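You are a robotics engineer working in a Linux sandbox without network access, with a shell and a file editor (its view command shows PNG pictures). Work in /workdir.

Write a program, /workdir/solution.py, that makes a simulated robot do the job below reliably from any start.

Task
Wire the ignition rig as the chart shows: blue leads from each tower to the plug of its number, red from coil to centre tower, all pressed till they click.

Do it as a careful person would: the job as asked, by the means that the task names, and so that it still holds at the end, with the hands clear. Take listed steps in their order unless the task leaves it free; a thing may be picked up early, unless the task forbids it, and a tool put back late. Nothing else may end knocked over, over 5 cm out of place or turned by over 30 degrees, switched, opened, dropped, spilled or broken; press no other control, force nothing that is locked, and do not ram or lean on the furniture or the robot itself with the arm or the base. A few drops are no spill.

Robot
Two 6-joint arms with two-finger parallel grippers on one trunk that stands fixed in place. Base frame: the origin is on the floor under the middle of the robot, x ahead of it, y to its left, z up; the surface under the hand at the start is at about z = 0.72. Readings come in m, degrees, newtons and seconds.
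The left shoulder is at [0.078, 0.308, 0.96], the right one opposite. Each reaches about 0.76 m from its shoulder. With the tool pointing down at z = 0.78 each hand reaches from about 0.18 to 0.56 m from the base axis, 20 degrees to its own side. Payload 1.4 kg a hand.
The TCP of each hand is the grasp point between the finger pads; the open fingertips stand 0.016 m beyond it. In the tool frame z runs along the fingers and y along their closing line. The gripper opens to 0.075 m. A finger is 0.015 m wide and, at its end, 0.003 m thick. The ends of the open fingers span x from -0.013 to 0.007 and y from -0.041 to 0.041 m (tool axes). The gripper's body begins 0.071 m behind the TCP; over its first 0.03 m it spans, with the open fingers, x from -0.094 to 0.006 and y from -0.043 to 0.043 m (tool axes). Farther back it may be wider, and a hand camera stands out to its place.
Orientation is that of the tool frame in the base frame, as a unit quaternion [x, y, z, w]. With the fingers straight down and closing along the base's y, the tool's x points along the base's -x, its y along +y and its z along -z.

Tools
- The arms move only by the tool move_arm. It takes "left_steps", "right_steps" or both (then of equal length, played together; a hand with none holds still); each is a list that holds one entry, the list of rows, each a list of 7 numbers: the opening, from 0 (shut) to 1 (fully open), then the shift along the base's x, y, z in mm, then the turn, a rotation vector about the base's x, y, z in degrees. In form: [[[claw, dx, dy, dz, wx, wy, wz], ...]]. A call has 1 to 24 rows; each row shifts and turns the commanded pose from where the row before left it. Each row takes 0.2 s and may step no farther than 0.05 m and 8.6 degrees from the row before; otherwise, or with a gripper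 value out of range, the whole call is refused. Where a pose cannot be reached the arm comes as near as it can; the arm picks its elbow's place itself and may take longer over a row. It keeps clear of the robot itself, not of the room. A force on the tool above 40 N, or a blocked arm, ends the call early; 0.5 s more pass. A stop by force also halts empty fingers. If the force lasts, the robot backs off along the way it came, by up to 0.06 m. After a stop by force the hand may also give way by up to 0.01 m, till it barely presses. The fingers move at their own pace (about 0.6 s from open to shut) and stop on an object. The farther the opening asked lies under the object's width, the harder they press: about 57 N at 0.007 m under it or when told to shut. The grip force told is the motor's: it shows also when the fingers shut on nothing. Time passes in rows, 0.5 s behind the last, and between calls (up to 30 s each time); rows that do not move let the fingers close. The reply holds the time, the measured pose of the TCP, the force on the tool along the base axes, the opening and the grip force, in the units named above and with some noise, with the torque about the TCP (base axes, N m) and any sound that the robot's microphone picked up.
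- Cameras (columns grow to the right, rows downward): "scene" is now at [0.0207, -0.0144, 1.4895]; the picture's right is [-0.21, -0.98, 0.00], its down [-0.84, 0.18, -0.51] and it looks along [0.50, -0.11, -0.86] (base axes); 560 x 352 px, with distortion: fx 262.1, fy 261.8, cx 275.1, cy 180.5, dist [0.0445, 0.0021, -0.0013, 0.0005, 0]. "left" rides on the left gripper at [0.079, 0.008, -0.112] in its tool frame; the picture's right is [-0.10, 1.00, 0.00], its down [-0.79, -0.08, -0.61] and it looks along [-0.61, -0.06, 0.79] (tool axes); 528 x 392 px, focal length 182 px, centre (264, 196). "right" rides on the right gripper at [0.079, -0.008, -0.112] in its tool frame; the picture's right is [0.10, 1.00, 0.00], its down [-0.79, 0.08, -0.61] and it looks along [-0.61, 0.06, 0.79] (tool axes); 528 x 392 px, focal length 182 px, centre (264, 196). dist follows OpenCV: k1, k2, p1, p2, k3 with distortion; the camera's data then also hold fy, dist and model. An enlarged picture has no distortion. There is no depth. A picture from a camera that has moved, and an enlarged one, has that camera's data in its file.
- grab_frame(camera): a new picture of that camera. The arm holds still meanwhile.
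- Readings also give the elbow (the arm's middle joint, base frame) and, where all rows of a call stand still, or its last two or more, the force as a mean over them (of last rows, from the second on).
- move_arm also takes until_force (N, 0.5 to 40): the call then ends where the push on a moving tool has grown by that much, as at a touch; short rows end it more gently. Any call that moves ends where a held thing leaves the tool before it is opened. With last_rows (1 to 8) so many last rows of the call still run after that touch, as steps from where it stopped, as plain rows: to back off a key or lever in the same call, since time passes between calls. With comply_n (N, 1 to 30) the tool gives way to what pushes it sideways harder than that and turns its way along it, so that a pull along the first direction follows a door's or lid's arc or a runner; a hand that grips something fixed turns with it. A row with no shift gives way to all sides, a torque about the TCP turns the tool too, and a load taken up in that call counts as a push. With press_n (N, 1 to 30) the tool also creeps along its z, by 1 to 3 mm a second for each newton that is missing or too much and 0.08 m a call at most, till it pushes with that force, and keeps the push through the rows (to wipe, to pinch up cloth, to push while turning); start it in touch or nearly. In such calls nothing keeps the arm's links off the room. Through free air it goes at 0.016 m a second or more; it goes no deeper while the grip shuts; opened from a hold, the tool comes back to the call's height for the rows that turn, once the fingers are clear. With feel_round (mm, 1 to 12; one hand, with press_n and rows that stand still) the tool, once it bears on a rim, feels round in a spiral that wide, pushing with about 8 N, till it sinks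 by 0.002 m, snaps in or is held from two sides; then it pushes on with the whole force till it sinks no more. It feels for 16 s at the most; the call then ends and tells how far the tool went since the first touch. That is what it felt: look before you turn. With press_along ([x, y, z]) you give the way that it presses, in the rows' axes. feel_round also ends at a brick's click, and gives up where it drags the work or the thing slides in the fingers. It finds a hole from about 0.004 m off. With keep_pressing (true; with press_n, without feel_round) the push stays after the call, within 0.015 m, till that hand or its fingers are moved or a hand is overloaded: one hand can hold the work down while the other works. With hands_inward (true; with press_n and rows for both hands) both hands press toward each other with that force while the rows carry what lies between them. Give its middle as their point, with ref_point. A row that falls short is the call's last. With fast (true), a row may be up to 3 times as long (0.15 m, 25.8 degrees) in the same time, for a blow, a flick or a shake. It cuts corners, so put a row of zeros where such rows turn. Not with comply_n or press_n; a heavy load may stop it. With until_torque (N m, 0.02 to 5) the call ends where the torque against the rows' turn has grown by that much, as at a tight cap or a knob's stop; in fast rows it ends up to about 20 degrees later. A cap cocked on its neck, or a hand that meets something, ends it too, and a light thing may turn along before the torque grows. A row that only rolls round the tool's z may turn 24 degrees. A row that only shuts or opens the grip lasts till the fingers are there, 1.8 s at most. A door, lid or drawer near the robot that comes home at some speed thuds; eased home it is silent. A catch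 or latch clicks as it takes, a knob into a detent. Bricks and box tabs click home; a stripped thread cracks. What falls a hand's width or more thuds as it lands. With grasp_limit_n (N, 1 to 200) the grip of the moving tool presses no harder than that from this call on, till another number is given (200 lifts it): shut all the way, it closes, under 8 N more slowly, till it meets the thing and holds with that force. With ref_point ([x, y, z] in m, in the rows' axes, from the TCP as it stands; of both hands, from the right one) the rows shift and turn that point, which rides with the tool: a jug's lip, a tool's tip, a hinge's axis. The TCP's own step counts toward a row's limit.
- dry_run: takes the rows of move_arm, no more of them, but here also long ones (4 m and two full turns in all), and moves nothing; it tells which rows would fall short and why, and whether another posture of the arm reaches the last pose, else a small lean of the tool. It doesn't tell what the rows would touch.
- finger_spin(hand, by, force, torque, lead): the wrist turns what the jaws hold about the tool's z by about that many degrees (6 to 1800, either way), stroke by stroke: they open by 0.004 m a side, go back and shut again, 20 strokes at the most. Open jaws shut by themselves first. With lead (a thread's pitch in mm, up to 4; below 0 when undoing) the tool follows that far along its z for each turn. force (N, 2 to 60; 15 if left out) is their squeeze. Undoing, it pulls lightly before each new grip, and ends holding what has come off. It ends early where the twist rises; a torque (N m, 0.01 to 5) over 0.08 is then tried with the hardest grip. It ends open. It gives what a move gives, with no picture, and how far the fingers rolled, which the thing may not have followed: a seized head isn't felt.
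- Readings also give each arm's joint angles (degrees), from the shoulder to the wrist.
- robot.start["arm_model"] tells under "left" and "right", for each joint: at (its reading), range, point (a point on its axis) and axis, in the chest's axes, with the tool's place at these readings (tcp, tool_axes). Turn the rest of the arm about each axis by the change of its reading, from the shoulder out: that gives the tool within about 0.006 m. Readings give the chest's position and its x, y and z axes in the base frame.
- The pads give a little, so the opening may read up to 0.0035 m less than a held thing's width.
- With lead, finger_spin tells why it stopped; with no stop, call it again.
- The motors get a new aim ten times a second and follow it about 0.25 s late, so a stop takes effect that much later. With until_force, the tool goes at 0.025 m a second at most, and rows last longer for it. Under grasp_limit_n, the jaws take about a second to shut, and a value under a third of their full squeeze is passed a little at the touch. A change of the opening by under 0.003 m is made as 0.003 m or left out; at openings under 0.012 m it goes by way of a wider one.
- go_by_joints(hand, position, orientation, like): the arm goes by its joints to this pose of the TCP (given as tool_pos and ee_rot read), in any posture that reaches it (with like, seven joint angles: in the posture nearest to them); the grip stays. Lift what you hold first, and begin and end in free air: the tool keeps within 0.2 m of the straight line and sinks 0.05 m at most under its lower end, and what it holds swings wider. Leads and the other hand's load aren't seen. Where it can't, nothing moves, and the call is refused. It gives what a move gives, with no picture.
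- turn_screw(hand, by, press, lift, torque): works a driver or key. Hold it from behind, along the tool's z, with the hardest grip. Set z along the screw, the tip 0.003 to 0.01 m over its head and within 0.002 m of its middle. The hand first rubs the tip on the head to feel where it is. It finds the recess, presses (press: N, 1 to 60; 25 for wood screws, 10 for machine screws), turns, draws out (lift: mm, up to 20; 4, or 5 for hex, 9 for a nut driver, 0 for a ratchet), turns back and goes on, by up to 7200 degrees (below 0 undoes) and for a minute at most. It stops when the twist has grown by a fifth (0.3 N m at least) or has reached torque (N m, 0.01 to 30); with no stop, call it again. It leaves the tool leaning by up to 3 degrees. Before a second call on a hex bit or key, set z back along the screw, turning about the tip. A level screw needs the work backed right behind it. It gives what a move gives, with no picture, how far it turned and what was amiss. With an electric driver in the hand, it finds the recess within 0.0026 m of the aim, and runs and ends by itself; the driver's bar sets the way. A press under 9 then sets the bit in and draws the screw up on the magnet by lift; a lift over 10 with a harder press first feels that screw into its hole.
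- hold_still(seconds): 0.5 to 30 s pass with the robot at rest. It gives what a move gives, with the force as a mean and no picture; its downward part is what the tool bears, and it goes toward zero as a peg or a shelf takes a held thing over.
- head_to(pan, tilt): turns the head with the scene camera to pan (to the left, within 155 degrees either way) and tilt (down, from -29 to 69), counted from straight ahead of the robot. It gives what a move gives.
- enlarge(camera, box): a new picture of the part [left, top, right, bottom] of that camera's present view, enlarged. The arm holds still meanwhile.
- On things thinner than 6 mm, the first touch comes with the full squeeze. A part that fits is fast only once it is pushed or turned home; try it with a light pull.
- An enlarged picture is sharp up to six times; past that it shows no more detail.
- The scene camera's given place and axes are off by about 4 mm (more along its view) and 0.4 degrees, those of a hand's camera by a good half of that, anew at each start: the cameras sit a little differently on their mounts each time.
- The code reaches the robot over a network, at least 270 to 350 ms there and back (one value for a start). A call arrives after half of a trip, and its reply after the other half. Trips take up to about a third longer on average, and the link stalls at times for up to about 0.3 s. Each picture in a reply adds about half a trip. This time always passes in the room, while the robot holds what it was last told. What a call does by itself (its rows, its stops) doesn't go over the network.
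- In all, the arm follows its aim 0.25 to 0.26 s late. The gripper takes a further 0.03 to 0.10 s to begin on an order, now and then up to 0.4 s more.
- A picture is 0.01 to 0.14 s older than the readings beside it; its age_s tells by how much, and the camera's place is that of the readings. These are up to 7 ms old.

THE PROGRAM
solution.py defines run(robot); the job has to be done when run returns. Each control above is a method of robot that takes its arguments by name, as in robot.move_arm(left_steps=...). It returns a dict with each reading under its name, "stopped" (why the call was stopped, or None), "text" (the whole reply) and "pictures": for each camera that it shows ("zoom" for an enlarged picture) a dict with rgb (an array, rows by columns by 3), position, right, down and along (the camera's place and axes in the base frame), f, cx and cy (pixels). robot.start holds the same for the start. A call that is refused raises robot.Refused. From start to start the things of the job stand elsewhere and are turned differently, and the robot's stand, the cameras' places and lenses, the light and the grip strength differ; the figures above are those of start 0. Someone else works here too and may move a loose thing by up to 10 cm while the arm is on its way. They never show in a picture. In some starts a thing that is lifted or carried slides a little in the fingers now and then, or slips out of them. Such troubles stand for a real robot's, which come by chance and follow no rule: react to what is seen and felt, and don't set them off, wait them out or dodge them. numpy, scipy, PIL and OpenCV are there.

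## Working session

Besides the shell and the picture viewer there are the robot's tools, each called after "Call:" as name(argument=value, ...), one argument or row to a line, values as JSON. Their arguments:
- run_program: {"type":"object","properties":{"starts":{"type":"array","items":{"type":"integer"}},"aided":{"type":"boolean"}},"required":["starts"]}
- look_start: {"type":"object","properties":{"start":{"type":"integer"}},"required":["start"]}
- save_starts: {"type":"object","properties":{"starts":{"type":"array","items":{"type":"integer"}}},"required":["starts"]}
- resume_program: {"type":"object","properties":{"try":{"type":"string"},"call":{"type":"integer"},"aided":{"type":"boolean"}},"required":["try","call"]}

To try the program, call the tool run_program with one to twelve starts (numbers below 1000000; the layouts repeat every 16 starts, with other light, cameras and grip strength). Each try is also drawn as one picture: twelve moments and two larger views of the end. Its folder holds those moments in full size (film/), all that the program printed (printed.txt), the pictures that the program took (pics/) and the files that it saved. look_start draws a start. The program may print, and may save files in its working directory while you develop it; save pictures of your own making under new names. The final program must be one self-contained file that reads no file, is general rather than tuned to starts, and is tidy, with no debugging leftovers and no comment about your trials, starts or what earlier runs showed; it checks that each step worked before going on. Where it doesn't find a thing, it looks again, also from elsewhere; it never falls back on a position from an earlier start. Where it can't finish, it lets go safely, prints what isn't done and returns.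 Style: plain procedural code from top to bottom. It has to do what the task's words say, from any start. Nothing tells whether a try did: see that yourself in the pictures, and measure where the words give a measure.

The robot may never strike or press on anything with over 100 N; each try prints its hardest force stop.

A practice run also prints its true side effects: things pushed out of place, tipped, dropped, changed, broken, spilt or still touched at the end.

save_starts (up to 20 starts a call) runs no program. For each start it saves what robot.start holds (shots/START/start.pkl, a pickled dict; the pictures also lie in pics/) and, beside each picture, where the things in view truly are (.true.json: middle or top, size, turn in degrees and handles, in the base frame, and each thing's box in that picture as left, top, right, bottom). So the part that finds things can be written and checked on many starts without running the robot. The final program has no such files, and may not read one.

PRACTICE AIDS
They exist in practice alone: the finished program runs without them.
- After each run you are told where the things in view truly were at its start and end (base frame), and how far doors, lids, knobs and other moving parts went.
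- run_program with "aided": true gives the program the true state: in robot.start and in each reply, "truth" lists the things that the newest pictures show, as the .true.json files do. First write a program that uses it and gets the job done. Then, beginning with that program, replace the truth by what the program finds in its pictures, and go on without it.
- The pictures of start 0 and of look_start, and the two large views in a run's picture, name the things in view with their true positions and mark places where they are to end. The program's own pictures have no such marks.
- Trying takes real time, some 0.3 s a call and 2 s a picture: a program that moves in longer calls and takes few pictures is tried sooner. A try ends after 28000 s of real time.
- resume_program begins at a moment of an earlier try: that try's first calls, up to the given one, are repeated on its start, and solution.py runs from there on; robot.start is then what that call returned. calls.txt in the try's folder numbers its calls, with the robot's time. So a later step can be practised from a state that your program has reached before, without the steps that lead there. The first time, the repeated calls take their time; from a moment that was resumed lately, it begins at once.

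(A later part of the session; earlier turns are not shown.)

```bash
cd /workdir && cat src/p1_head.py src/p2_cam.py
```

```text
"""Wire the ignition rig: six blue leads from tower to plug, the red one from coil to centre tower.

For each lead one hand lifts it off the bench by its cable. The other hand takes a dangling boot
along its pin, the first hand then takes the second boot likewise, and each hand presses its boot
into its socket. Lengths are in metres and angles in radians unless said otherwise.
"""
from itertools import permutations
from types import SimpleNamespace

import cv2
import numpy as np
from scipy import ndimage
from scipy.optimize import least_squares
from scipy.spatial import cKDTree
from scipy.spatial.transform import Rotation

cv2.setNumThreads(1)

# ---------------------------------------------------------------- the robot

SIDE = {"left": 1.0, "right": -1.0}
OTHER = {"left": "right", "right": "left"}
JOINT_LOW = np.radians([-100, -88, 22, -88, 2, -118])
JOINT_HIGH = np.radians([100, 118, 170, 88, 178, 118])
TCP_FROM_WRIST = np.array([0.044, 0.0, 0.1663])
FULL_OPENING = 0.075
UP = np.array([0.0, 0.0, 1.0])
# Balls that wrap a finger: x, y (outward from its pad), z, radius.
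FINGER_BALLS = np.array([
    [0.001, 0.0015, 0.0125, 0.0037], [-0.004, 0.0015, 0.0125, 0.0037],
    [0.001, 0.003, 0.004, 0.005], [-0.008, 0.003, 0.004, 0.005],
    [0.000, 0.004, -0.007, 0.007], [-0.013, 0.004, -0.007, 0.007],
    [-0.002, 0.006, -0.021, 0.009], [-0.020, 0.006, -0.021, 0.009],
    [-0.005, 0.009, -0.038, 0.012], [-0.033, 0.009, -0.038, 0.012],
    [-0.008, 0.012, -0.058, 0.015], [-0.041, 0.012, -0.058, 0.015], [-0.074, 0.012, -0.062, 0.015]])
# Balls that wrap the gripper's body, its motors, the camera and its bracket (tool frame).
HAND_BALLS = np.array(
    [[x, y, -0.085, 0.018] for x in (-0.009, -0.044, -0.079) for y in (-0.028, 0.0, 0.028)]
    + [[-0.044, 0.0, z, 0.034] for z in (-0.115, -0.145, -0.175)]
    + [[0.088, 0.0, -0.123, 0.021], [0.052, 0.0, -0.126, 0.013], [0.018, 0.0, -0.126, 0.013]])

# ---------------------------------------------------------------- the bench, in the rig's frame
# The origin is on the floor under the cap's middle and x points at the coil.

TABLE_Z = 0.72
SOCKETS = {"centre tower": (0.0, 0.0, 0.845), "coil": (0.118, 0.0, 0.833)}
for _place, _number in enumerate((1, 4, 2, 5, 3, 6)):  # the firing order, clockwise
    _angle = np.radians(-30 - 60 * _place)
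    SOCKETS["tower %d" % _number] = (0.042 * np.cos(_angle), 0.042 * np.sin(_angle), 0.825)
    SOCKETS["plug %d" % _number] = (0.075 - 0.075 * ((_number - 1) % 3), -0.12 if _number < 4 else 0.12, 0.789)
SOCKETS = {name: np.array(place) for name, place in SOCKETS.items()}
RACK_HOLES = np.array([[x, y, 0.742] for x in (-0.109, 0.211)
                       for y in (0.301, 0.263, 0.225, 0.187, -0.187, -0.225, -0.263)])
LANDMARKS = np.vstack([list(SOCKETS.values()), RACK_HOLES])
TABLE = (-0.167, 0.55, -0.335, 1.3)
# Boxes (x from, x to, y from, y to, top) and upright cylinders (x, y, radius, top).
BOXES = np.array([
    TABLE + (TABLE_Z,), (-0.12, 0.152, -0.15, 0.15, 0.728),
    (-0.112, 0.098, 0.098, 0.142, 0.762), (-0.112, 0.098, -0.142, -0.098, 0.762),
    (-0.122, -0.096, 0.171, 0.317, 0.742), (0.198, 0.224, 0.171, 0.317, 0.742),
    (-0.122, -0.096, -0.279, -0.171, 0.742), (0.198, 0.224, -0.279, -0.171, 0.742),
    (-0.092, -0.05, -0.02, 0.02, 0.765),
    (-0.12, 0.18, 0.355, 0.48, 0.725), (-0.11, 0.17, 0.37, 0.47, 0.76),
    (-0.14, 0.18, 0.5, 1.3, 0.85), (0.19, 0.55, 0.45, 1.3, 0.93), (0.27, 0.55, 0.47, 1.3, 1.1)])
CYLINDERS = np.array([(0.0, 0.0, 0.06, 0.798), (0.0, 0.0, 0.045, 0.806), (0.118, 0.0, 0.027, 0.812)]
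                     + [(x, y, 0.0095, z) for x, y, z in SOCKETS.values()])
CHART_LEAN = 0.22
CHART_HEIGHT = 0.34

S = SimpleNamespace()  # all that the program knows about the present run


# ---------------------------------------------------------------- geometry

def unit(v):
    v = np.asarray(v, float)
    return v / np.maximum(np.linalg.norm(v, axis=-1, keepdims=True), 1e-12)


def norm(v):
    return np.linalg.norm(v, axis=-1)


def dot(a, b):
    return (np.asarray(a) * b).sum(-1)


def turn(axis, angle):
    """Rotation matrices about the coordinate axis 0, 1 or 2."""
    angle = np.asarray(angle, float)
    i, j = (axis + 1) % 3, (axis + 2) % 3
    R = np.zeros(angle.shape + (3, 3))
    R[..., axis, axis] = 1
    R[..., i, i] = R[..., j, j] = np.cos(angle)
    R[..., j, i] = np.sin(angle)
    R[..., i, j] = -R[..., j, i]
    return R


def rotation(vector):
    return Rotation.from_rotvec(vector).as_matrix()


def rotvec(R):
    return Rotation.from_matrix(R).as_rotvec()


def pose(R, p):
    R, p = np.asarray(R, float), np.asarray(p, float)
    T = np.zeros(np.broadcast_shapes(R.shape[:-2], p.shape[:-1]) + (4, 4))
    T[..., :3, :3], T[..., :3, 3], T[..., 3, 3] = R, p, 1
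    return T


def frame(z, x, p):
    """Pose at p with the given z axis and with its x axis as near to x as can be."""
    z = unit(z)
    x = unit(x - dot(x, z)[..., None] * z)
    x, z = np.broadcast_arrays(x, z)
    return pose(np.stack([x, np.cross(z, x), z], -1), p)


def inverse(T):
    R = np.swapaxes(T[..., :3, :3], -1, -2)
    return pose(R, -(R @ T[..., :3, 3:])[..., 0])


def carry(T, points):
    """Points given in the frame T, expressed in the frame that T is given in."""
    points = np.asarray(points, float)
    if points.ndim == 1:
        return T[..., :3, :3] @ points + T[..., :3, 3]
    return points @ np.swapaxes(T[..., :3, :3], -1, -2) + T[..., None, :3, 3]


def shifted(T, shift):
    return pose(T[..., :3, :3], T[..., :3, 3] + shift)


def nudge(six):
    return pose(rotation(six[3:]), six[:3])


def heading(angle):
    return np.stack([np.cos(angle), np.sin(angle), np.zeros_like(angle)], -1)


def arm_chain(hand, q):
    """Tool pose, and the places of shoulder, elbow, wrist and wrist motor, for joint angles q."""
    s = SIDE[hand]
    R = turn(2, -s * q[..., 0])
    shoulder = np.array([0.06, 0.3 * s, 0.96]) + R @ [0.02, 0, 0]
    R = R @ turn(1, q[..., 1])
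    elbow = shoulder + R @ [0, 0, 0.264]
    R = R @ turn(1, q[..., 2] - np.pi / 2)
    wrist = elbow + R @ [0.245, 0, 0.06]
    R = R @ turn(1, q[..., 3])
    centre = wrist + R @ [0.074, 0, 0]
    motor = centre + R @ [0, 0, 0.05]
    R = R @ turn(2, s * (q[..., 4] - np.pi / 2)) @ turn(0, -s * q[..., 5]) @ turn(1, np.pi / 2)
    return pose(R, centre + R @ TCP_FROM_WRIST), shoulder, elbow, wrist, motor


def forward(hand, q):
    return arm_chain(hand, q)[0]


def gravity_load(hand, q):
    """Rough torques (N m) that the arm's own weight puts on its joints."""
    T, _, elbow, wrist, motor = arm_chain(hand, q[..., None, :] + 1e-4 * np.eye(7, 6))
    energy = 9.8 * (1.25 * elbow + 0.7 * wrist + 0.35 * motor + carry(T, [-0.024, 0, -0.12]))[..., 2]
    return (energy[..., 6:] - energy[..., :6]) / 1e-4


def joints_for(hand, T):
    """Joint angles that put the tool at T; NaN where it is out of reach."""
    s = SIDE[hand]
    R = T[..., :3, :3]
    w = T[..., :3, 3] - R @ TCP_FROM_WRIST - [0.06, 0.3 * s, 0.96]
    bearing = np.arctan2(w[..., 1], w[..., 0])
    M = turn(2, -bearing) @ R @ turn(1, -np.pi / 2)
    yaw = np.arcsin(np.clip(M[..., 1, 0], -1, 1))
    pitch = np.arctan2(-M[..., 2, 0], M[..., 0, 0])
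    roll = np.arctan2(-M[..., 1, 2], M[..., 1, 1])
    out = np.hypot(w[..., 0], w[..., 1]) - 0.02 - 0.074 * np.cos(pitch)
    up = w[..., 2] + 0.074 * np.sin(pitch)
    upper, fore = 0.264, np.hypot(0.245, 0.06)
    c = (out ** 2 + up ** 2 - upper ** 2 - fore ** 2) / (2 * upper * fore)
    bend = np.arccos(np.where(np.abs(c) <= 1, c, np.nan))
    q2 = np.arctan2(out, up) - np.arctan2(fore * np.sin(bend), upper + fore * np.cos(bend))
    q3 = bend + np.arctan2(0.06, 0.245)
    return np.stack([-s * bearing, q2, q3, pitch - q2 - q3 + np.pi / 2, np.pi / 2 + s * yaw, -s * roll], -1)


def joint_room(hand, q):
    """How far the true joint angles q are from the nearest end stop; negative where out of reach."""
    read = q - S.calibration[OFFSETS[hand]]
    return np.nan_to_num(np.minimum(read - JOINT_LOW, JOINT_HIGH - read).min(-1), nan=-9.0)


# ---------------------------------------------------------------- clearances

def hand_balls(opening):
    finger = FINGER_BALLS + [0, opening / 2, 0, 0]
    return np.vstack([finger, finger * [1, -1, 1, 1], HAND_BALLS])


def arm_balls(hand, q, opening):
    """Centres and radii of balls that wrap hand and arm; the fingers come first."""
    T, shoulder, elbow, wrist, motor = arm_chain(hand, q)
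    balls = hand_balls(opening)
    links = [motor, wrist] + [elbow + t * (wrist - elbow) for t in (0.75, 0.5, 0.25, 0.0)]
    links += [shoulder + t * (elbow - shoulder) for t in (0.7, 0.4)]
    centres = np.concatenate([carry(T, balls[:, :3]), np.stack(links, -2)], -2)
    return centres, np.r_[balls[:, 3], 0.042, 0.048, 0.045, 0.045, 0.05, 0.06, 0.05, 0.05]


def box_distance(dx, dy, dz):
    outside = np.sqrt(np.maximum(dx, 0) ** 2 + np.maximum(dy, 0) ** 2 + np.maximum(dz, 0) ** 2)
    return outside + np.minimum(np.maximum(np.maximum(dx, dy), dz), 0)


def bench_distance(points):
    """Signed distance from base-frame points to the bench and all that stands on it."""
    x, y, z = np.moveaxis(to_rig(points).astype(np.float32), -1, 0)
    d = np.full(x.shape, 1.0, np.float32)
    for x0, x1, y0, y1, top in BOXES.astype(np.float32):
        d = np.minimum(d, box_distance(np.maximum(x0 - x, x - x1), np.maximum(y0 - y, y - y1), z - top))
    near = (np.abs(x - 0.02) < 0.22) & (np.abs(y) < 0.22) & (z < 0.96)
    xn, yn, zn = x[near][:, None], y[near][:, None], z[near][:, None]
    posts = np.vstack([CYLINDERS] + [np.r_[SOCKETS[name][:2], 0.009, SOCKETS[name][2] + 0.025] for name in S.plugged])
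    radial = np.hypot(xn - posts[:, 0], yn - posts[:, 1]) - posts[:, 2]
    d[near] = np.minimum(d[near], box_distance(radial, -1.0, zn - posts[:, 3]).min(-1))
    cx, cy, yaw, half = S.chart
    ahead = (x - cx) * np.cos(yaw) + (y - cy) * np.sin(yaw)
    aside = (y - cy) * np.cos(yaw) - (x - cx) * np.sin(yaw)
    front = (z - TABLE_Z) * np.sin(CHART_LEAN) - ahead * np.cos(CHART_LEAN)
    return np.minimum(d, box_distance(front, np.abs(aside) - half, z - TABLE_Z - CHART_HEIGHT))


def trunk_distance(points):
    """Signed distance to the plate that carries the arms and to the camera's mast."""
    x, y, z = np.moveaxis(points, -1, 0)
    plate = box_distance(np.abs(x - 0.035) - 0.12, np.abs(y) - 0.41, np.abs(z - 0.86) - 0.04)
    return np.minimum(plate, np.hypot(x + 0.03, y) - 0.08)


def room_gaps(hand, q, opening):
    """Gap between each ball of the arm and the fixed things."""
    centres, radii = arm_balls(hand, q, opening)
    d = np.minimum(bench_distance(centres), trunk_distance(centres)) - radii
    d[..., -2:] = np.maximum(d[..., -2:], 0.05)
    own = norm(centres[..., :-8, None, :] - centres[..., None, -2:, :]).min(-1) - radii[:-8] - 0.045
    d[..., :-8] = np.minimum(d[..., :-8], own)
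    return d


def arms_gap(hand, q, opening, other_q, other_opening):
    """Smallest gap between the two arms."""
    a, ra = arm_balls(hand, q, opening)
    b, rb = arm_balls(OTHER[hand], other_q, other_opening)
    square = dot(a, a)[..., :, None] + dot(b, b)[..., None, :] - 2 * a @ np.swapaxes(b, -1, -2)
    return (np.sqrt(np.maximum(square, 0)) - ra[:, None] - rb).min((-1, -2))


def sight_gap(eye, target, centres, radii):
    """By how much the balls miss the line of sight from eye to target."""
    eye, span = np.asarray(eye)[..., None, :], (np.asarray(target) - eye)[..., None, :]
    t = np.clip(dot(centres - eye, span) / dot(span, span), 0, 1)
    return (norm(centres - eye - t[..., None] * span) - radii).min(-1)


# ---------------------------------------------------------------- cameras and calibration
# The calibration holds the rig's place (x, y, z, yaw), the scene camera's mounting error, and for
# each arm its joints' offsets, how they give under load, and its camera's mounting error.

SCENE_PART = slice(4, 10)
OFFSETS = {"left": slice(10, 16), "right": slice(28, 34)}
GIVE = {"left": slice(16, 22), "right": slice(34, 40)}
MOUNT_PART = {"left": slice(22, 28), "right": slice(40, 46)}
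USUAL_GIVE = np.array([0.0, 0.0012, 0.001, 0.006, 0.009, 0.005])
CALIBRATION_SPREAD = np.r_[0.05, 0.05, 0.002, 0.1, 0.004, 0.004, 0.006, [0.006] * 3,
                           np.tile(np.r_[[0.011] * 3, [0.03] * 3, 0.4 * USUAL_GIVE + 1e-5, [0.0025] * 3, [0.004] * 3], 2)]
SCENE_PLAY = np.r_[[0.0002] * 3, [0.0003] * 3]
JOINT_PLAY = np.array([0.003, 0.002, 0.002, 0.0026, 0.0026, 0.003])
MOUNT = {hand: frame([-0.6094, -0.06 * s, 0.7906], np.array([-0.098 * s, 0.9952, 0.0]), [0.0795, 0.0078 * s, -0.1116])
         for hand, s in SIDE.items()}


def rig_pose(calibration=None):
    c = S.calibration if calibration is None else calibration
    return pose(turn(2, c[3]), c[:3])


def to_rig(points):
    T = rig_pose()
    return (points - T[:3, 3]) @ T[:3, :3]


def socket_place(name):
    return carry(rig_pose(), SOCKETS[name])


def mount(hand, calibration=None):
    c = S.calibration if calibration is None else calibration
    return MOUNT[hand] @ nudge(c[MOUNT_PART[hand]])


def joint_error(hand, load, calibration):
    return calibration[OFFSETS[hand]] + (USUAL_GIVE + calibration[GIVE[hand]]) * load


def camera_pose(view, calibration, play=np.zeros(6)):
    if view.camera == "scene":
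        return view.told @ nudge(calibration[SCENE_PART] + play)
    q = view.joints + joint_error(view.camera, view.load, calibration) + play
    return forward(view.camera, q) @ mount(view.camera, calibration)


def make_view(camera, picture):
    """A picture with its camera's data; view.T is the calibrated pose of the camera."""
    told = frame(picture["along"], np.asarray(picture["right"], float), picture["position"])
    view = SimpleNamespace(camera=camera, rgb=np.asarray(picture["rgb"]), told=told, f=picture["f"],
                           centre=np.array([picture["cx"], picture["cy"]], float))
    view.size = np.array(view.rgb.shape[1::-1])
    view.slack = 0.0012 if camera == "scene" else 0.003
    if camera != "scene":
        view.joints = joints_for(camera, told @ inverse(MOUNT[camera]))
        view.load = gravity_load(camera, view.joints)
    view.T = camera_pose(view, S.calibration)
    return view


def project(view, points, T=None):
    T = view.T if T is None else T
    local = (np.asarray(points, float) - T[:3, 3]) @ T[:3, :3]
    return view.centre + view.f * local[..., :2] / np.maximum(local[..., 2:], 1e-3)


def depth(view, points):
    return (points - view.T[:3, 3]) @ view.T[:3, 2]


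def rays(view, pixels):
    flat = (np.asarray(pixels, float) - view.centre) / view.f
    return unit(np.concatenate([flat, np.ones(flat.shape[:-1] + (1,))], -1) @ view.T[:3, :3].T)


def at_height(view, pixels, z):
    d = rays(view, pixels)
    return view.T[:3, 3] + d * (z - view.T[2, 3]) / np.minimum(d[..., 2:], -1e-3)


def inside(view, pixels, border=0):
    return ((pixels >= border) & (pixels <= view.size - 1 - border)).all(-1)


def sample(image, pixels, outside=0.0):
    """Bilinear samples of a float32 image at an array of pixel positions."""
    flat = np.asarray(pixels, np.float32).reshape(-1, 2)
    count = len(flat)
    flat = np.vstack([flat, np.zeros((1024 - count % 1024, 2), np.float32)]).reshape(-1, 1024, 2)
    got = cv2.remap(image, flat, None, cv2.INTER_LINEAR, borderValue=(outside,) * 4)
    return got.reshape((-1,) + image.shape[2:])[:count].reshape(np.shape(pixels)[:-1] + image.shape[2:])


def camera_now(camera):
    if camera == "scene":
        return S.scene.told @ nudge(S.calibration[SCENE_PART])
    return tool(camera) @ mount(camera)


def look(camera, points, margin, most=6.0):
    """An enlarged picture that holds the points with a margin around them."""
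    whole = S.scene if camera == "scene" else S.hand_view
    points = np.reshape(points, (-1, 3))
    T = camera_now(camera)
    pixels = np.clip(project(whole, points, T), 0, whole.size)
    pad = margin * whole.f / np.maximum((points - T[:3, 3]) @ T[:3, 2], 0.05)[:, None]
    low, high = (pixels - pad).min(0), (pixels + pad).max(0)
    size = whole.size * np.clip(((high - low) / whole.size).max(), 1 / most, 1.0)
    corner = np.clip((low + high - size) / 2, 0, whole.size - size)
    box = [int(round(v)) for v in np.r_[corner, corner + size]]
    return make_view(camera, call("enlarge", camera=camera, box=box)["pictures"]["zoom"])


def dark_holes(view):
    """Dark ellipses in a picture, as rows of x, y and longer diameter in pixels."""
    grey = cv2.GaussianBlur(view.rgb.max(2).astype(np.float32), (0, 0), 0.6)
    groups = []
    for level in (28, 36, 46, 58, 72, 88, 105, 125, 150, 175):
        contours, tree = cv2.findContours((grey < level).astype(np.uint8), cv2.RETR_CCOMP, cv2.CHAIN_APPROX_NONE)
        for k, contour in enumerate(contours):
            if tree[0, k, 3] >= 0 or not 8 <= len(contour) <= 330:
                continue
            (x, y), (a, b), _ = cv2.fitEllipse(contour)
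            if not (min(a, b) >= max(3, 0.3 * max(a, b)) and 0.9 < cv2.contourArea(contour) / (np.pi * a * b / 4) < 1.1):
                continue
            same = [g for g in groups if abs(g[0][0] - x) + abs(g[0][1] - y) < 0.3 * g[0][2] + 1]
            if same:
                same[0].append((x, y, max(a, b) + 1))
            else:
                groups.append([(x, y, max(a, b) + 1)])
    return np.array([g[len(g) // 2] for g in groups if len(g) >= 2]).reshape(-1, 3)


def pair_up(pixels, holes, tolerance):
    """Indices of the expected pixels that have a hole near them, and of those holes."""
    d = norm(pixels[:, None] - holes[None, :, :2])
    near = np.flatnonzero(d.min(1) < tolerance)
    return near, d.argmin(1)[near]


def slopes(function, x, step=1e-5):
    value = function(x)
    return value, np.stack([(function(x + step * e) - value) / step for e in np.eye(len(x))], -1)


def update_calibration(measure, noise, extra_spread):
    """Iterated Kalman update; measure(calibration, extra) gives residuals that should vanish."""
    count = len(S.calibration)
    prior = np.r_[S.calibration, 0 * extra_spread]
    P = np.diag(np.r_[np.zeros(count), extra_spread ** 2])
    P[:count, :count] = S.covariance
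    x = prior.copy()
    for _ in range(3):
        r, J = slopes(lambda v: measure(v[:count], v[count:]), x)
        innovation = J @ P @ J.T + noise ** 2 * np.eye(len(r))
        gain = np.linalg.solve(innovation, J @ P).T
        surprise = J @ (x - prior) - r
        x = prior + gain @ surprise
    if surprise @ np.linalg.solve(innovation, surprise) > 4 * len(r) + 40:
        return None
    S.calibration = x[:count]
    P = (P - gain @ J @ P)[:count, :count]
    S.covariance = (P + P.T) / 2
    return x[count:]


def register(view, search=0.02, least=5):
    """Match the rig's holes in a picture, refine the calibration and pin the picture's pose to the rig."""
    holes = dark_holes(view)
    marks = carry(rig_pose(), LANDMARKS)
    expected = project(view, marks)
    if len(holes) < least:
        return False
    best = (np.array([], int),) * 2
    for k in np.flatnonzero(inside(view, expected, -search * view.f)):
        for hole in holes[norm(holes[:, :2] - expected[k]) < search * view.f]:
            seen, aimed = rays(view, hole[:2]), rays(view, expected[k])
            for roll in (0.0,) if search < 0.05 else (0.0, -0.03, 0.03, -0.06, 0.06):
                T = pose(rotation(np.cross(seen, aimed) + roll * aimed) @ view.T[:3, :3], view.T[:3, 3])
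                pairs = pair_up(project(view, marks, T), holes, min(0.015, search / 2) * view.f)
                if len(pairs[0]) > len(best[0]):
                    best = pairs
    i, j = best
    leeway = search * np.r_[[0.1] * 3, [0.5] * 3]
    for tolerance in (0.01 * view.f + 1, 0.003 * view.f + 1, 1.2):
        if len(i) < least:
            return False
        fit = least_squares(lambda e: np.r_[(project(view, marks[i], view.T @ nudge(e)) - holes[j, :2]).ravel() / 0.4,
                                            e / leeway], np.zeros(6), loss="soft_l1", x_scale=0.01)
        i, j = pair_up(project(view, marks, view.T @ nudge(fit.x)), holes, tolerance)
    if len(i) < least:
        return False

    def measure(calibration, play):
        T = camera_pose(view, calibration, play)
        return (project(view, carry(rig_pose(calibration), LANDMARKS[i]), T) - holes[j, :2]).ravel()

    play = update_calibration(measure, 0.35, SCENE_PLAY if view.camera == "scene" else JOINT_PLAY)
    if play is not None:
        view.T, view.slack = camera_pose(view, S.calibration, play), 0.0008
    return play is not None


def rig_guess(view):
    """The rig's x, y and yaw that explain the most holes of a scene picture, and how many they are."""
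    holes = dark_holes(view)
    towers = np.array([place for name, place in SOCKETS.items() if name.startswith("tower")])
    tops = at_height(view, holes[:, :2], towers[0, 2])
    best = (0, None)
    for a, b in permutations(range(len(holes)), 2):
        seen = tops[b] - tops[a]
        if a > b or norm(seen) > 0.09:
            continue
        for m, n in permutations(range(6), 2):
            known = towers[n] - towers[m]
            if abs(norm(seen) - norm(known)) < 0.003:
                yaw = (np.arctan2(seen[1], seen[0]) - np.arctan2(known[1], known[0]) + np.pi) % (2 * np.pi) - np.pi
                place = np.r_[(tops[a] - turn(2, yaw) @ towers[m])[:2], 0.0, yaw]
                count = len(pair_up(project(view, carry(rig_pose(place), LANDMARKS)), holes, 0.007 * view.f)[0])
                if count > best[0] and abs(yaw) < np.pi / 2:
                    best = (count, place)
    return best


def find_rig():
    """Find the rig by its brown cap and the pattern of its holes, and aim the head at it."""
    pan, tilt = S.last["head pan, tilt"]
    for aim in ((pan, tilt), (0, 58), (35, 55), (-35, 55)):
        point_head(*aim)
        view = S.scene
        r, g, b = np.moveaxis(view.rgb.astype(np.float32), -1, 0)
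        places = at_height(view, np.stack(np.meshgrid(*map(np.arange, view.size)), -1), 0.8)
        brown = (r > 1.6 * g) & (r > 1.7 * b) & (r > 40) & (norm(places[..., :2] - [0.3, 0]) < 0.45)
        density = cv2.GaussianBlur(brown.astype(np.float32), (0, 0), 0.025 * view.f)
        for _ in range(3):
            cap = places[np.unravel_index(density.argmax(), density.shape)]
            density[norm(places - cap) < 0.1] = 0
            close = look("scene", cap, 0.15)
            count, place = rig_guess(close)
            if count < 10:
                continue
            S.calibration[:4] = place
            middle = carry(rig_pose(), [0.03, 0.02, 0.85]) - view.T[:3, 3]
            point_head(np.degrees(np.arctan2(middle[1], middle[0])), np.degrees(np.arctan2(-middle[2], norm(middle[:2]))))
            if register(look("scene", carry(rig_pose(), LANDMARKS[:14]), 0.025), 0.03, 8):
                register(look("scene", carry(rig_pose(), LANDMARKS), 0.025))
                return True
    return False


def point_head(pan, tilt):
    call("head_to", pan=float(pan), tilt=float(np.clip(tilt, -29, 69)))
    S.scene = make_view("scene", call("grab_frame", camera="scene")["pictures"]["scene"])


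def viewing_poses(hand, target, near, far, count=6000):
    """Random joint angles, clear of everything, from which the hand's camera sees the target past its fingers."""
    away = S.random.normal(size=(count, 3)) * [1, 1, 0.7] + [0, 0, 1.2]
    eye = target + unit(away) * S.random.uniform(near, far, (count, 1))
    sight = frame(target - eye, heading(S.random.uniform(0, 2 * np.pi, count)), eye)
    sight = sight @ pose(turn(0, -S.random.uniform(0.15, 0.55, count)), np.zeros(3))
    q = joints_for(hand, sight @ inverse(mount(hand)))
    q = q[(joint_room(hand, q) > 0.08) & (unit(away)[:, 2] > 0.55)][:400]
    clear = room_gaps(hand, q, FULL_OPENING).min(-1) > 0.055
    return q[clear & (arms_gap(hand, q, FULL_OPENING, joints(OTHER[hand]), FULL_OPENING) > 0.05)]


def calibrate_arm(hand):
    """Look at the rig from postures that differ as much as they can."""
    target = carry(rig_pose(), [0.02, 0.0, 0.81])
    options = viewing_poses(hand, target, 0.22, 0.4)
    visited, good = [joints(hand)], 0
    for _ in range(10):
        if good >= 6 or not len(options):
            break
        novelty = np.min([norm((options - q) * [1, 1, 1, 1, 1, 0.7]) for q in visited], 0)
        q = options[novelty.argmax()]
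        visited.append(q)
        if travel({hand: q}):
            view = look(hand, carry(rig_pose(), LANDMARKS[:14]), 0.03)
            good += register(view, 0.16 if good < 2 else 0.06, 7)
    return good >= 3
```

```bash
cd /workdir && cat src/p3_move.py src/p4_see.py src/dev_tail.py src/e6.py
```

```text
# ---------------------------------------------------------------- moving

def call(name, **arguments):
    reply = getattr(S.robot, name)(**arguments)
    if "time_s" in reply:
        S.last = reply
    return reply


def read_pose(hand):
    return pose(Rotation.from_quat(S.last[hand + "_ee_rot"]).as_matrix(), S.last[hand + "_tool_pos"])


def joints(hand):
    """The true joint angles of an arm."""
    q = joints_for(hand, read_pose(hand))
    if np.isnan(q).any():
        q = np.radians(S.last[hand + "_joint angles"])[[0, 1, 3, 4, 5, 6]]
    return q + joint_error(hand, gravity_load(hand, q), S.calibration)


def tool(hand):
    """The true pose of a hand's tool."""
    return forward(hand, joints(hand))


def opening(hand):
    return S.last[hand + "_opening"]


def as_read(hand, q):
    """The tool's pose as the robot reads it at the true joint angles q."""
    return forward(hand, q - joint_error(hand, gravity_load(hand, q - S.calibration[OFFSETS[hand]]), S.calibration))


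def play(paths, **options):
    """Send each hand through its list of poses (as read), one to a row. Gives the reason for a stop, or None."""
    length = max(len(path) for path in paths.values())
    steps = {}
    for hand, path in paths.items():
        poses = np.array([S.aim[hand]] + list(path) + [path[-1]] * (length - len(path)))
        shifts = np.diff(poses[:, :3, 3], axis=0) * 1000
        turns = np.degrees(rotvec(poses[1:, :3, :3] @ np.swapaxes(poses[:-1, :3, :3], -1, -2)))
        claw = np.full((length, 1), np.clip(S.claw[hand] / FULL_OPENING, 0, 1))
        steps[hand + "_steps"] = np.hstack([claw, shifts, turns]).round(4).tolist()
        S.aim[hand] = poses[-1]
    for first in range(0, length, 24):
        reply = call("move_arm", **{key: [rows[first:first + 24]] for key, rows in steps.items()}, **options)
        if reply["stopped"]:
            break
    for hand in paths:
        if reply["stopped"] or "press_n" in options or norm(read_pose(hand)[:3, 3] - S.aim[hand][:3, 3]) > 0.03:
            S.aim[hand] = read_pose(hand)
    return reply["stopped"]


def wait(seconds):
    call("hold_still", seconds=max(0.5, seconds))


def set_grip(hand, width, **options):
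    S.claw[hand] = width
    play({hand: [S.aim[hand]]}, **options)


def eased(count):
    """Fractions of a way for so many rows, slow at both ends."""
    t = np.arange(1, count + 1) / count
    return 0.4 * t + 0.6 * t * t * (3 - 2 * t)


def glide(goals, speed=0.1, **options):
    """Move the tools in straight lines to true poses."""
    ends = {hand: as_read(hand, joints_for(hand, T)) for hand, T in goals.items()}
    if any(np.isnan(T).any() for T in ends.values()):
        return "out of reach"
    ways = {hand: (T[:3, 3] - S.aim[hand][:3, 3], rotvec(T[:3, :3] @ S.aim[hand][:3, :3].T)) for hand, T in ends.items()}
    count = max(max(norm(d) / (0.2 * speed), norm(w) / min(0.1, 1.2 * speed)) for d, w in ways.values())
    t = eased(int(count) + 1)[:, None]
    return play({hand: pose(rotation(t * w) @ S.aim[hand][:3, :3], S.aim[hand][:3, 3] + t * d)
                 for hand, (d, w) in ways.items()}, **options)


def settle(hand, T, tolerance=0.001, tries=4):
    """Correct the aim until the tool has come to rest at the true pose T."""
    goal = as_read(hand, joints_for(hand, T))
    if np.isnan(goal).any():
        return False
    for attempt in range(tries + 1):
        now = read_pose(hand)
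        shift, twist = goal[:3, 3] - now[:3, 3], rotvec(goal[:3, :3] @ now[:3, :3].T)
        if norm(shift) < tolerance and norm(twist) < 0.035:
            return True
        if attempt == tries or norm(shift) > 0.03 or norm(twist) > 0.25:
            return False
        aim = pose(rotation(0.5 * twist) @ S.aim[hand][:3, :3], S.aim[hand][:3, 3] + 0.7 * shift)
        if play({hand: [aim]}):
            return False


def way_points(way, step=0.05):
    """Configurations of both arms (rows of 2 x 6 angles) along straight pieces between the given ones."""
    pieces = [np.linspace(a, b, int(np.abs(b - a).max() / step) + 2)[1:] for a, b in zip(way, way[1:])]
    return np.concatenate([np.array(way[:1])] + pieces)


def way_gap(way, moving, extra):
    """How far a way of both arms keeps from trouble, beyond what its two ends allow."""
    q = way_points(way, 0.07)
    width = {hand: max(opening(hand), S.claw[hand]) for hand in SIDE}
    gaps = [arms_gap("left", q[:, 0], width["left"], q[:, 1], width["right"]) - 0.025]
    for k, hand in enumerate(SIDE):
        if hand in moving:
            gaps.append(room_gaps(hand, q[:, k], width[hand]).min(-1) - 0.035)
            if len(S.strands):
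                centres, radii = arm_balls(hand, q[:, k], width[hand])
                gaps.append((cKDTree(S.strands).query(centres, distance_upper_bound=0.1)[0] - radii).min(-1).clip(max=1) - 0.02)
    if extra:
        gaps += list(extra(dict(zip(SIDE, (q[:, 0], q[:, 1])))))
    gone = np.r_[0, np.cumsum(np.abs(np.diff(q, axis=0)).max((1, 2)))]
    worst = 0.0
    for gap in gaps:
        allowed = np.minimum(0, np.minimum(gap[0] + 0.05 * gone, gap[-1] + 0.05 * (gone[-1] - gone)))
        worst = min(worst, (gap - allowed + 0.004).min())
    return worst


def travel(goals, speed=0.2, extra=None):
    """Move to true joint angles on a way that keeps clear of things. extra(q) may add gaps of its own."""
    start = np.array([joints(hand) for hand in SIDE])
    end = np.array([goals.get(hand, start[k]) for k, hand in enumerate(SIDE)])
    free = np.array([[hand in goals] for hand in SIDE])
    best = (way_gap([start, end], goals, extra), [start, end])
    for attempt in range(60):
        if best[0] >= 0:
            break
        spread = 0.12 + 0.008 * attempt
        if len(best[1]) > 2 and attempt % 2:
            vias = [q + free * S.random.normal(0, 0.12, (2, 6)) for q in best[1][1:-1]]
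        else:
            vias = [start + t * (end - start) + free * (S.random.normal(0, spread, (2, 6)) - [0, spread, spread / 2, 0, 0, 0])
                    for t in ((0.5,) if attempt < 8 else (0.2, 0.8))]
        way = [start] + [np.clip(q, JOINT_LOW + 0.06, JOINT_HIGH - 0.06) * free + start * ~free for q in vias] + [end]
        gap = way_gap(way, goals, extra)
        if gap > best[0]:
            best = (gap, way)
    if best[0] < -0.015:
        return False
    q = way_points(best[1], 0.01)
    poses = {hand: as_read(hand, q[:, k]) for k, hand in enumerate(SIDE) if hand in goals}
    cost = np.max([np.maximum(norm(np.diff(T[:, :3, 3], axis=0)) / (0.2 * min(speed, 0.17)),
                              norm(rotvec(T[1:, :3, :3] @ np.swapaxes(T[:-1, :3, :3], -1, -2))) / min(0.1, 0.8 * speed))
                   for T in poses.values()], 0)
    cost = np.r_[0, np.cumsum(cost)]
    rows = np.minimum(np.searchsorted(cost, eased(int(cost[-1]) + 2) * cost[-1] - 1e-9), len(q) - 1)
    paths = {}
    for hand, T in poses.items():
        fade = (1 - eased(len(rows)))[:, None]
        lag = rotation(fade * rotvec(S.aim[hand][:3, :3] @ T[0, :3, :3].T))
        paths[hand] = pose(lag @ T[rows, :3, :3], T[rows, :3, 3] + fade * (S.aim[hand][:3, 3] - T[0, :3, 3]))
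    return not play(paths)


def rest_joints(hand):
    """A posture high above the bench and out of the scene camera's way."""
    return np.radians([-40.0, -20.0, 100.0, 60.0, 90.0, 0.0])


def begin(robot):
    S.robot, S.last = robot, robot.start
    S.random = np.random.default_rng(0)
    S.calibration = np.zeros(len(CALIBRATION_SPREAD))
    S.calibration[0] = 0.5
    S.covariance = np.diag(CALIBRATION_SPREAD ** 2)
    S.aim = {hand: read_pose(hand) for hand in SIDE}
    S.claw = {hand: FULL_OPENING for hand in SIDE}
    S.hand_view = make_view("left", robot.start["pictures"]["left"])
    S.chart = (0.23, 0.0, 0.0, 0.3)
    S.plugged = {}
    S.strands = np.zeros((0, 3))



# ---------------------------------------------------------------- seeing boots
# A boot's frame has its origin in the middle of the barrel, z along the pin and the tail toward -x.

PIN_TIP = np.array([0.0, 0.0, 0.028])
PIN_MIDDLE = np.array([0.0, 0.0, 0.020])
TAIL_END = np.array([-0.023, 0.0, -0.0045])
BARREL_BASE = 0.012
BODY, BRASS, CABLE = range(3)


def rings(axis, through, profile):
    """Points on circles about a line along a coordinate axis; the profile lists station and radius."""
    a = np.linspace(0, 2 * np.pi, 24, endpoint=False)
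    points = [np.roll(np.c_[0 * a + station, r * np.cos(a), r * np.sin(a)], axis, 1) for station, r in profile]
    return np.vstack(points) + through


# Each part: its colour, its surface, and how many points mark its outline.
BOOT_PARTS = (
    (BODY, rings(2, 0, [(-0.012, 0.007), (-0.009, 0.0085), (0.0105, 0.0085), (0.012, 0.008)]), 40),
    (BODY, rings(0, TAIL_END * UP, [(0.0, 0.0062), (-0.008, 0.006), (-0.023, 0.0044)]), 28),
    (BRASS, rings(2, 0, [(0.012, 0.0028), (0.0265, 0.0028), (0.028, 0.0018)]), 36),
    (CABLE, rings(0, TAIL_END * UP, [(-0.023, 0.0029), (-0.029, 0.0029)]), 16))
OUTLINE_COLOUR = np.concatenate([[colour] * count for colour, _, count in BOOT_PARTS])


def spread_directions(count):
    k = np.arange(count) + 0.5
    z = 1 - 2 * k / count
    return heading(2.399963 * k) * np.sqrt(1 - z * z)[:, None] + z[:, None] * UP


def colours(view):
    """How blue, how red, how brassy and how dark each pixel is."""
    if not hasattr(view, "colours"):
        r, g, b = np.moveaxis(np.log(cv2.GaussianBlur(view.rgb.astype(np.float32), (0, 0), 0.7) + 6), -1, 0)
        view.colours = {
            "blue": np.clip((b - r - 0.3) / 0.5, 0, 1) * np.clip((b - g - 0.12) / 0.12, 0, 1),
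            "red": np.clip((r - g - 0.25) / 0.55, 0, 1) * np.clip((b - g + 0.2 * (r - g) + 0.04) / 0.08, 0, 1),
            "brass": np.clip((g - b - 0.2) / 0.35, 0, 1) * np.clip((0.55 * (g - b) - (r - g) + 0.04) / 0.08, 0, 1),
            "dark": np.clip((5.2 - np.maximum(np.maximum(r, g), b)) / 0.7, 0, 3)}
    return view.colours


def boot_outline(sight):
    """Points on a boot's outline as seen along sight, their outward normals, and which of them show."""
    across = frame(sight, np.roll(sight, 1) * [1, -2, 3] + 0.01, np.zeros(3))[:3, :2]
    canvas = np.full((160, 160), -1, np.int16)
    points, normals = [], []
    for k in sorted(range(4), key=lambda k: -[0, 0, sight[2], -sight[0]][k]):
        hull = cv2.convexHull((BOOT_PARTS[k][1] @ across * 2000 + 80).astype(np.float32))
        cv2.fillConvexPoly(canvas, (hull * 16).astype(np.int32), BOOT_PARTS[k][0], shift=4)
    for _, surface, count in BOOT_PARTS:
        loop = surface[cv2.convexHull((surface @ across * 2000).astype(np.float32), returnPoints=False)[:, 0]]
        loop = np.vstack([loop, loop[:1]])
        gone = np.r_[0, np.cumsum(norm(np.diff(loop @ across, axis=0)))]
        at = (np.arange(count) + 0.5) / count * gone[-1]
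        points.append(np.stack([np.interp(at, gone, c) for c in loop.T], -1))
        normals.append(unit(np.cross(np.diff(loop, axis=0)[np.searchsorted(gone, at) - 1], sight)))
    points, normals = np.vstack(points), np.vstack(normals)
    within, beyond = (canvas[tuple(np.rint((points + d * normals) @ across * 2000 + 80).astype(int).T[::-1])]
                      for d in (-0.0008, 0.0008))
    cut_end = (points[:, 0] < -0.0285)
    return points, normals, (within == OUTLINE_COLOUR) & (beyond != OUTLINE_COLOUR) & ~cut_end


SIGHTS = spread_directions(400)
OUTLINES = [np.array(part) for part in zip(*map(boot_outline, SIGHTS))]


def outline_match(view, colour, poses, outline, reach):
    """For each pose and outline point, how clearly the picture changes colour there (at most 1)."""
    maps = colours(view)
    layers = np.dstack([maps["dark" if colour == "blue" else "red"], maps["brass"], maps[colour]])
    points, normals, shown = outline
    local = (inverse(view.T) @ poses).astype(np.float32)
    values = []
    for d in (-min(reach, 0.002), reach):
        p = (points + d * normals).astype(np.float32) @ np.swapaxes(local[:, :3, :3], 1, 2) + local[:, None, :3, 3]
        pixels = view.centre.astype(np.float32) + view.f * p[..., :2] / np.maximum(p[..., 2:], 0.01)
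        values.append(sample(layers, pixels, np.nan)[:, np.arange(len(OUTLINE_COLOUR)), OUTLINE_COLOUR])
    return np.nan_to_num(np.clip(np.minimum(values[0] - values[1], 2 * values[0] - 0.4), -0.3, 1)) * shown


def rough_boot(views, colour, pin):
    """The pose that fits best among those with the pin's middle at the given place."""
    axes = spread_directions(260)
    poses = frame(axes, -UP, np.zeros(3))[:, None] @ pose(turn(2, np.radians(np.arange(-180, 180, 18))), np.zeros(3))
    poses = poses.reshape(-1, 4, 4)
    poses = shifted(poses, pin - carry(poses, PIN_MIDDLE))
    for keep in (1200, 300, 1):
        views = views[1:] + views[:1]
        score = 0
        for view in views[:1] if keep > 1000 else views:
            nearest = (unit(pin - view.T[:3, 3]) @ poses[:, :3, :3] @ SIGHTS.T).argmax(1)
            score = score + outline_match(view, colour, poses, [part[nearest] for part in OUTLINES], 0.003).sum(1)
        poses = poses[np.argsort(-score)[:keep]]
    return poses[0]


def fit_boot(views, colour, start, spread, trust=None):
    """Refine a boot's pose; the first view counts as exact and the others may be off a little.

    Spread is how far to search along and about the boot's own axes, and trust how far it may stray.
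    Gives the pose and, for each view, the share of the outline that was found.
    """
    slack = np.repeat([0.0015 if view.camera == views[0].camera else 0.003 for view in views[1:]], 3)
    trust = np.r_[np.full(6, 9.0) if trust is None else trust, slack]
    mean, covariance = np.zeros(len(trust)), np.diag(np.r_[spread, slack] ** 2)
    for reach in np.geomspace(0.003, 0.0006, 14):
        tries = S.random.multivariate_normal(mean, covariance, 260, method="cholesky")
        tries[0] = mean
        poses = start @ pose(rotation(tries[:, 3:6]), tries[:, :3])
        score, shares = -0.7 * dot(tries / trust, tries / trust), []
        for k, view in enumerate(views):
            outline = boot_outline(unit(poses[0, :3, 3] - view.T[:3, 3]) @ poses[0, :3, :3])
            moved = shifted(poses, tries[:, 3 + 3 * k:6 + 3 * k] * (k > 0))
            match = outline_match(view, colour, moved, outline, max(reach, 1.3 * depth(view, start[:3, 3]) / view.f)).sum(1)
            score = score + match
            shares.append(match[0] / outline[2].sum())
        best = tries[np.argsort(-score)[:26]]
        covariance = 0.35 * covariance + 0.65 * (best - mean).T @ (best - mean) / len(best)
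        mean = best.mean(0)
    return start @ nudge(mean[:6]), np.array(shares)

# ================= development only
import pickle, os, time, sys, glob
np.set_printoptions(precision=4, suppress=True, linewidth=200)
_call = call
DEV = SimpleNamespace(n=0, log=[], t0=time.process_time())
def call(name, **arguments):
    r = _call(name, **arguments); DEV.n += 1
    DEV.log.append((DEV.n, name, arguments, {a: b for a, b in r.items() if a != 'pictures'}))
    if r.get('stopped'): print('   [%d] STOP %s' % (DEV.n, r['stopped']))
    known = ('left', 'right', 'time_s', 'chest', 'head', 'stopped', 'text', 'pictures', 'truth')
    extra = {a: b for a, b in r.items() if not a.startswith(known) and 'times' not in a and a != 'taken'}
    if extra: print('   [%d] %s' % (DEV.n, extra))
    return r
def say(*a):
    print('[%d %.0fs cpu%.0f]' % (DEV.n, S.last['time_s'], time.process_time() - DEV.t0), *a, flush=True)
def checkpoint(tag='', **more):
    d = {k: v for k, v in vars(S).items() if k != 'robot'}; d['last'] = {a: b for a, b in S.last.items() if a != 'pictures'}
    pickle.dump((d, more), open('ck_%04d%s.pkl' % (DEV.n, tag), 'wb')); say('checkpoint', tag)
def restore(robot, path):
    d, more = pickle.load(open(glob.glob('/workdir/runs/' + path + '*.pkl')[0], 'rb')); vars(S).update(d); S.robot = robot
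    DEV.n = int(path.split('ck_')[1][:4])
    return more
def keep(tag, *things):
    pickle.dump(things, open('keep_%04d_%s.pkl' % (DEV.n, tag), 'wb'))
def savelog(): pickle.dump(DEV.log, open('log.pkl', 'wb'))
def run(robot):
    begin(robot)
    travel({h: rest_joints(h) for h in SIDE})
    say(find_rig(), S.calibration[:4]); find_chart(); say(np.round(S.chart, 3))
    for h in SIDE:
        say(calibrate_arm(h)); travel({h: rest_joints(h)})
    checkpoint()
    for y in (0.25, -0.25):
        c = carry(rig_pose(), [0.07, y, 0.725])
        h = min(SIDE, key=lambda h: norm(c[:2] - [0.06, 0.3 * SIDE[h]]))
        S.claw[h] = 0.0
        V = survey(h, c, [0.2, 0.15])
        for v in V: vars(v).pop('colours', None)
        keep('survey', V, S.calibration, S.chart); say([v.slack for v in V])
        travel({h: rest_joints(h)})
```

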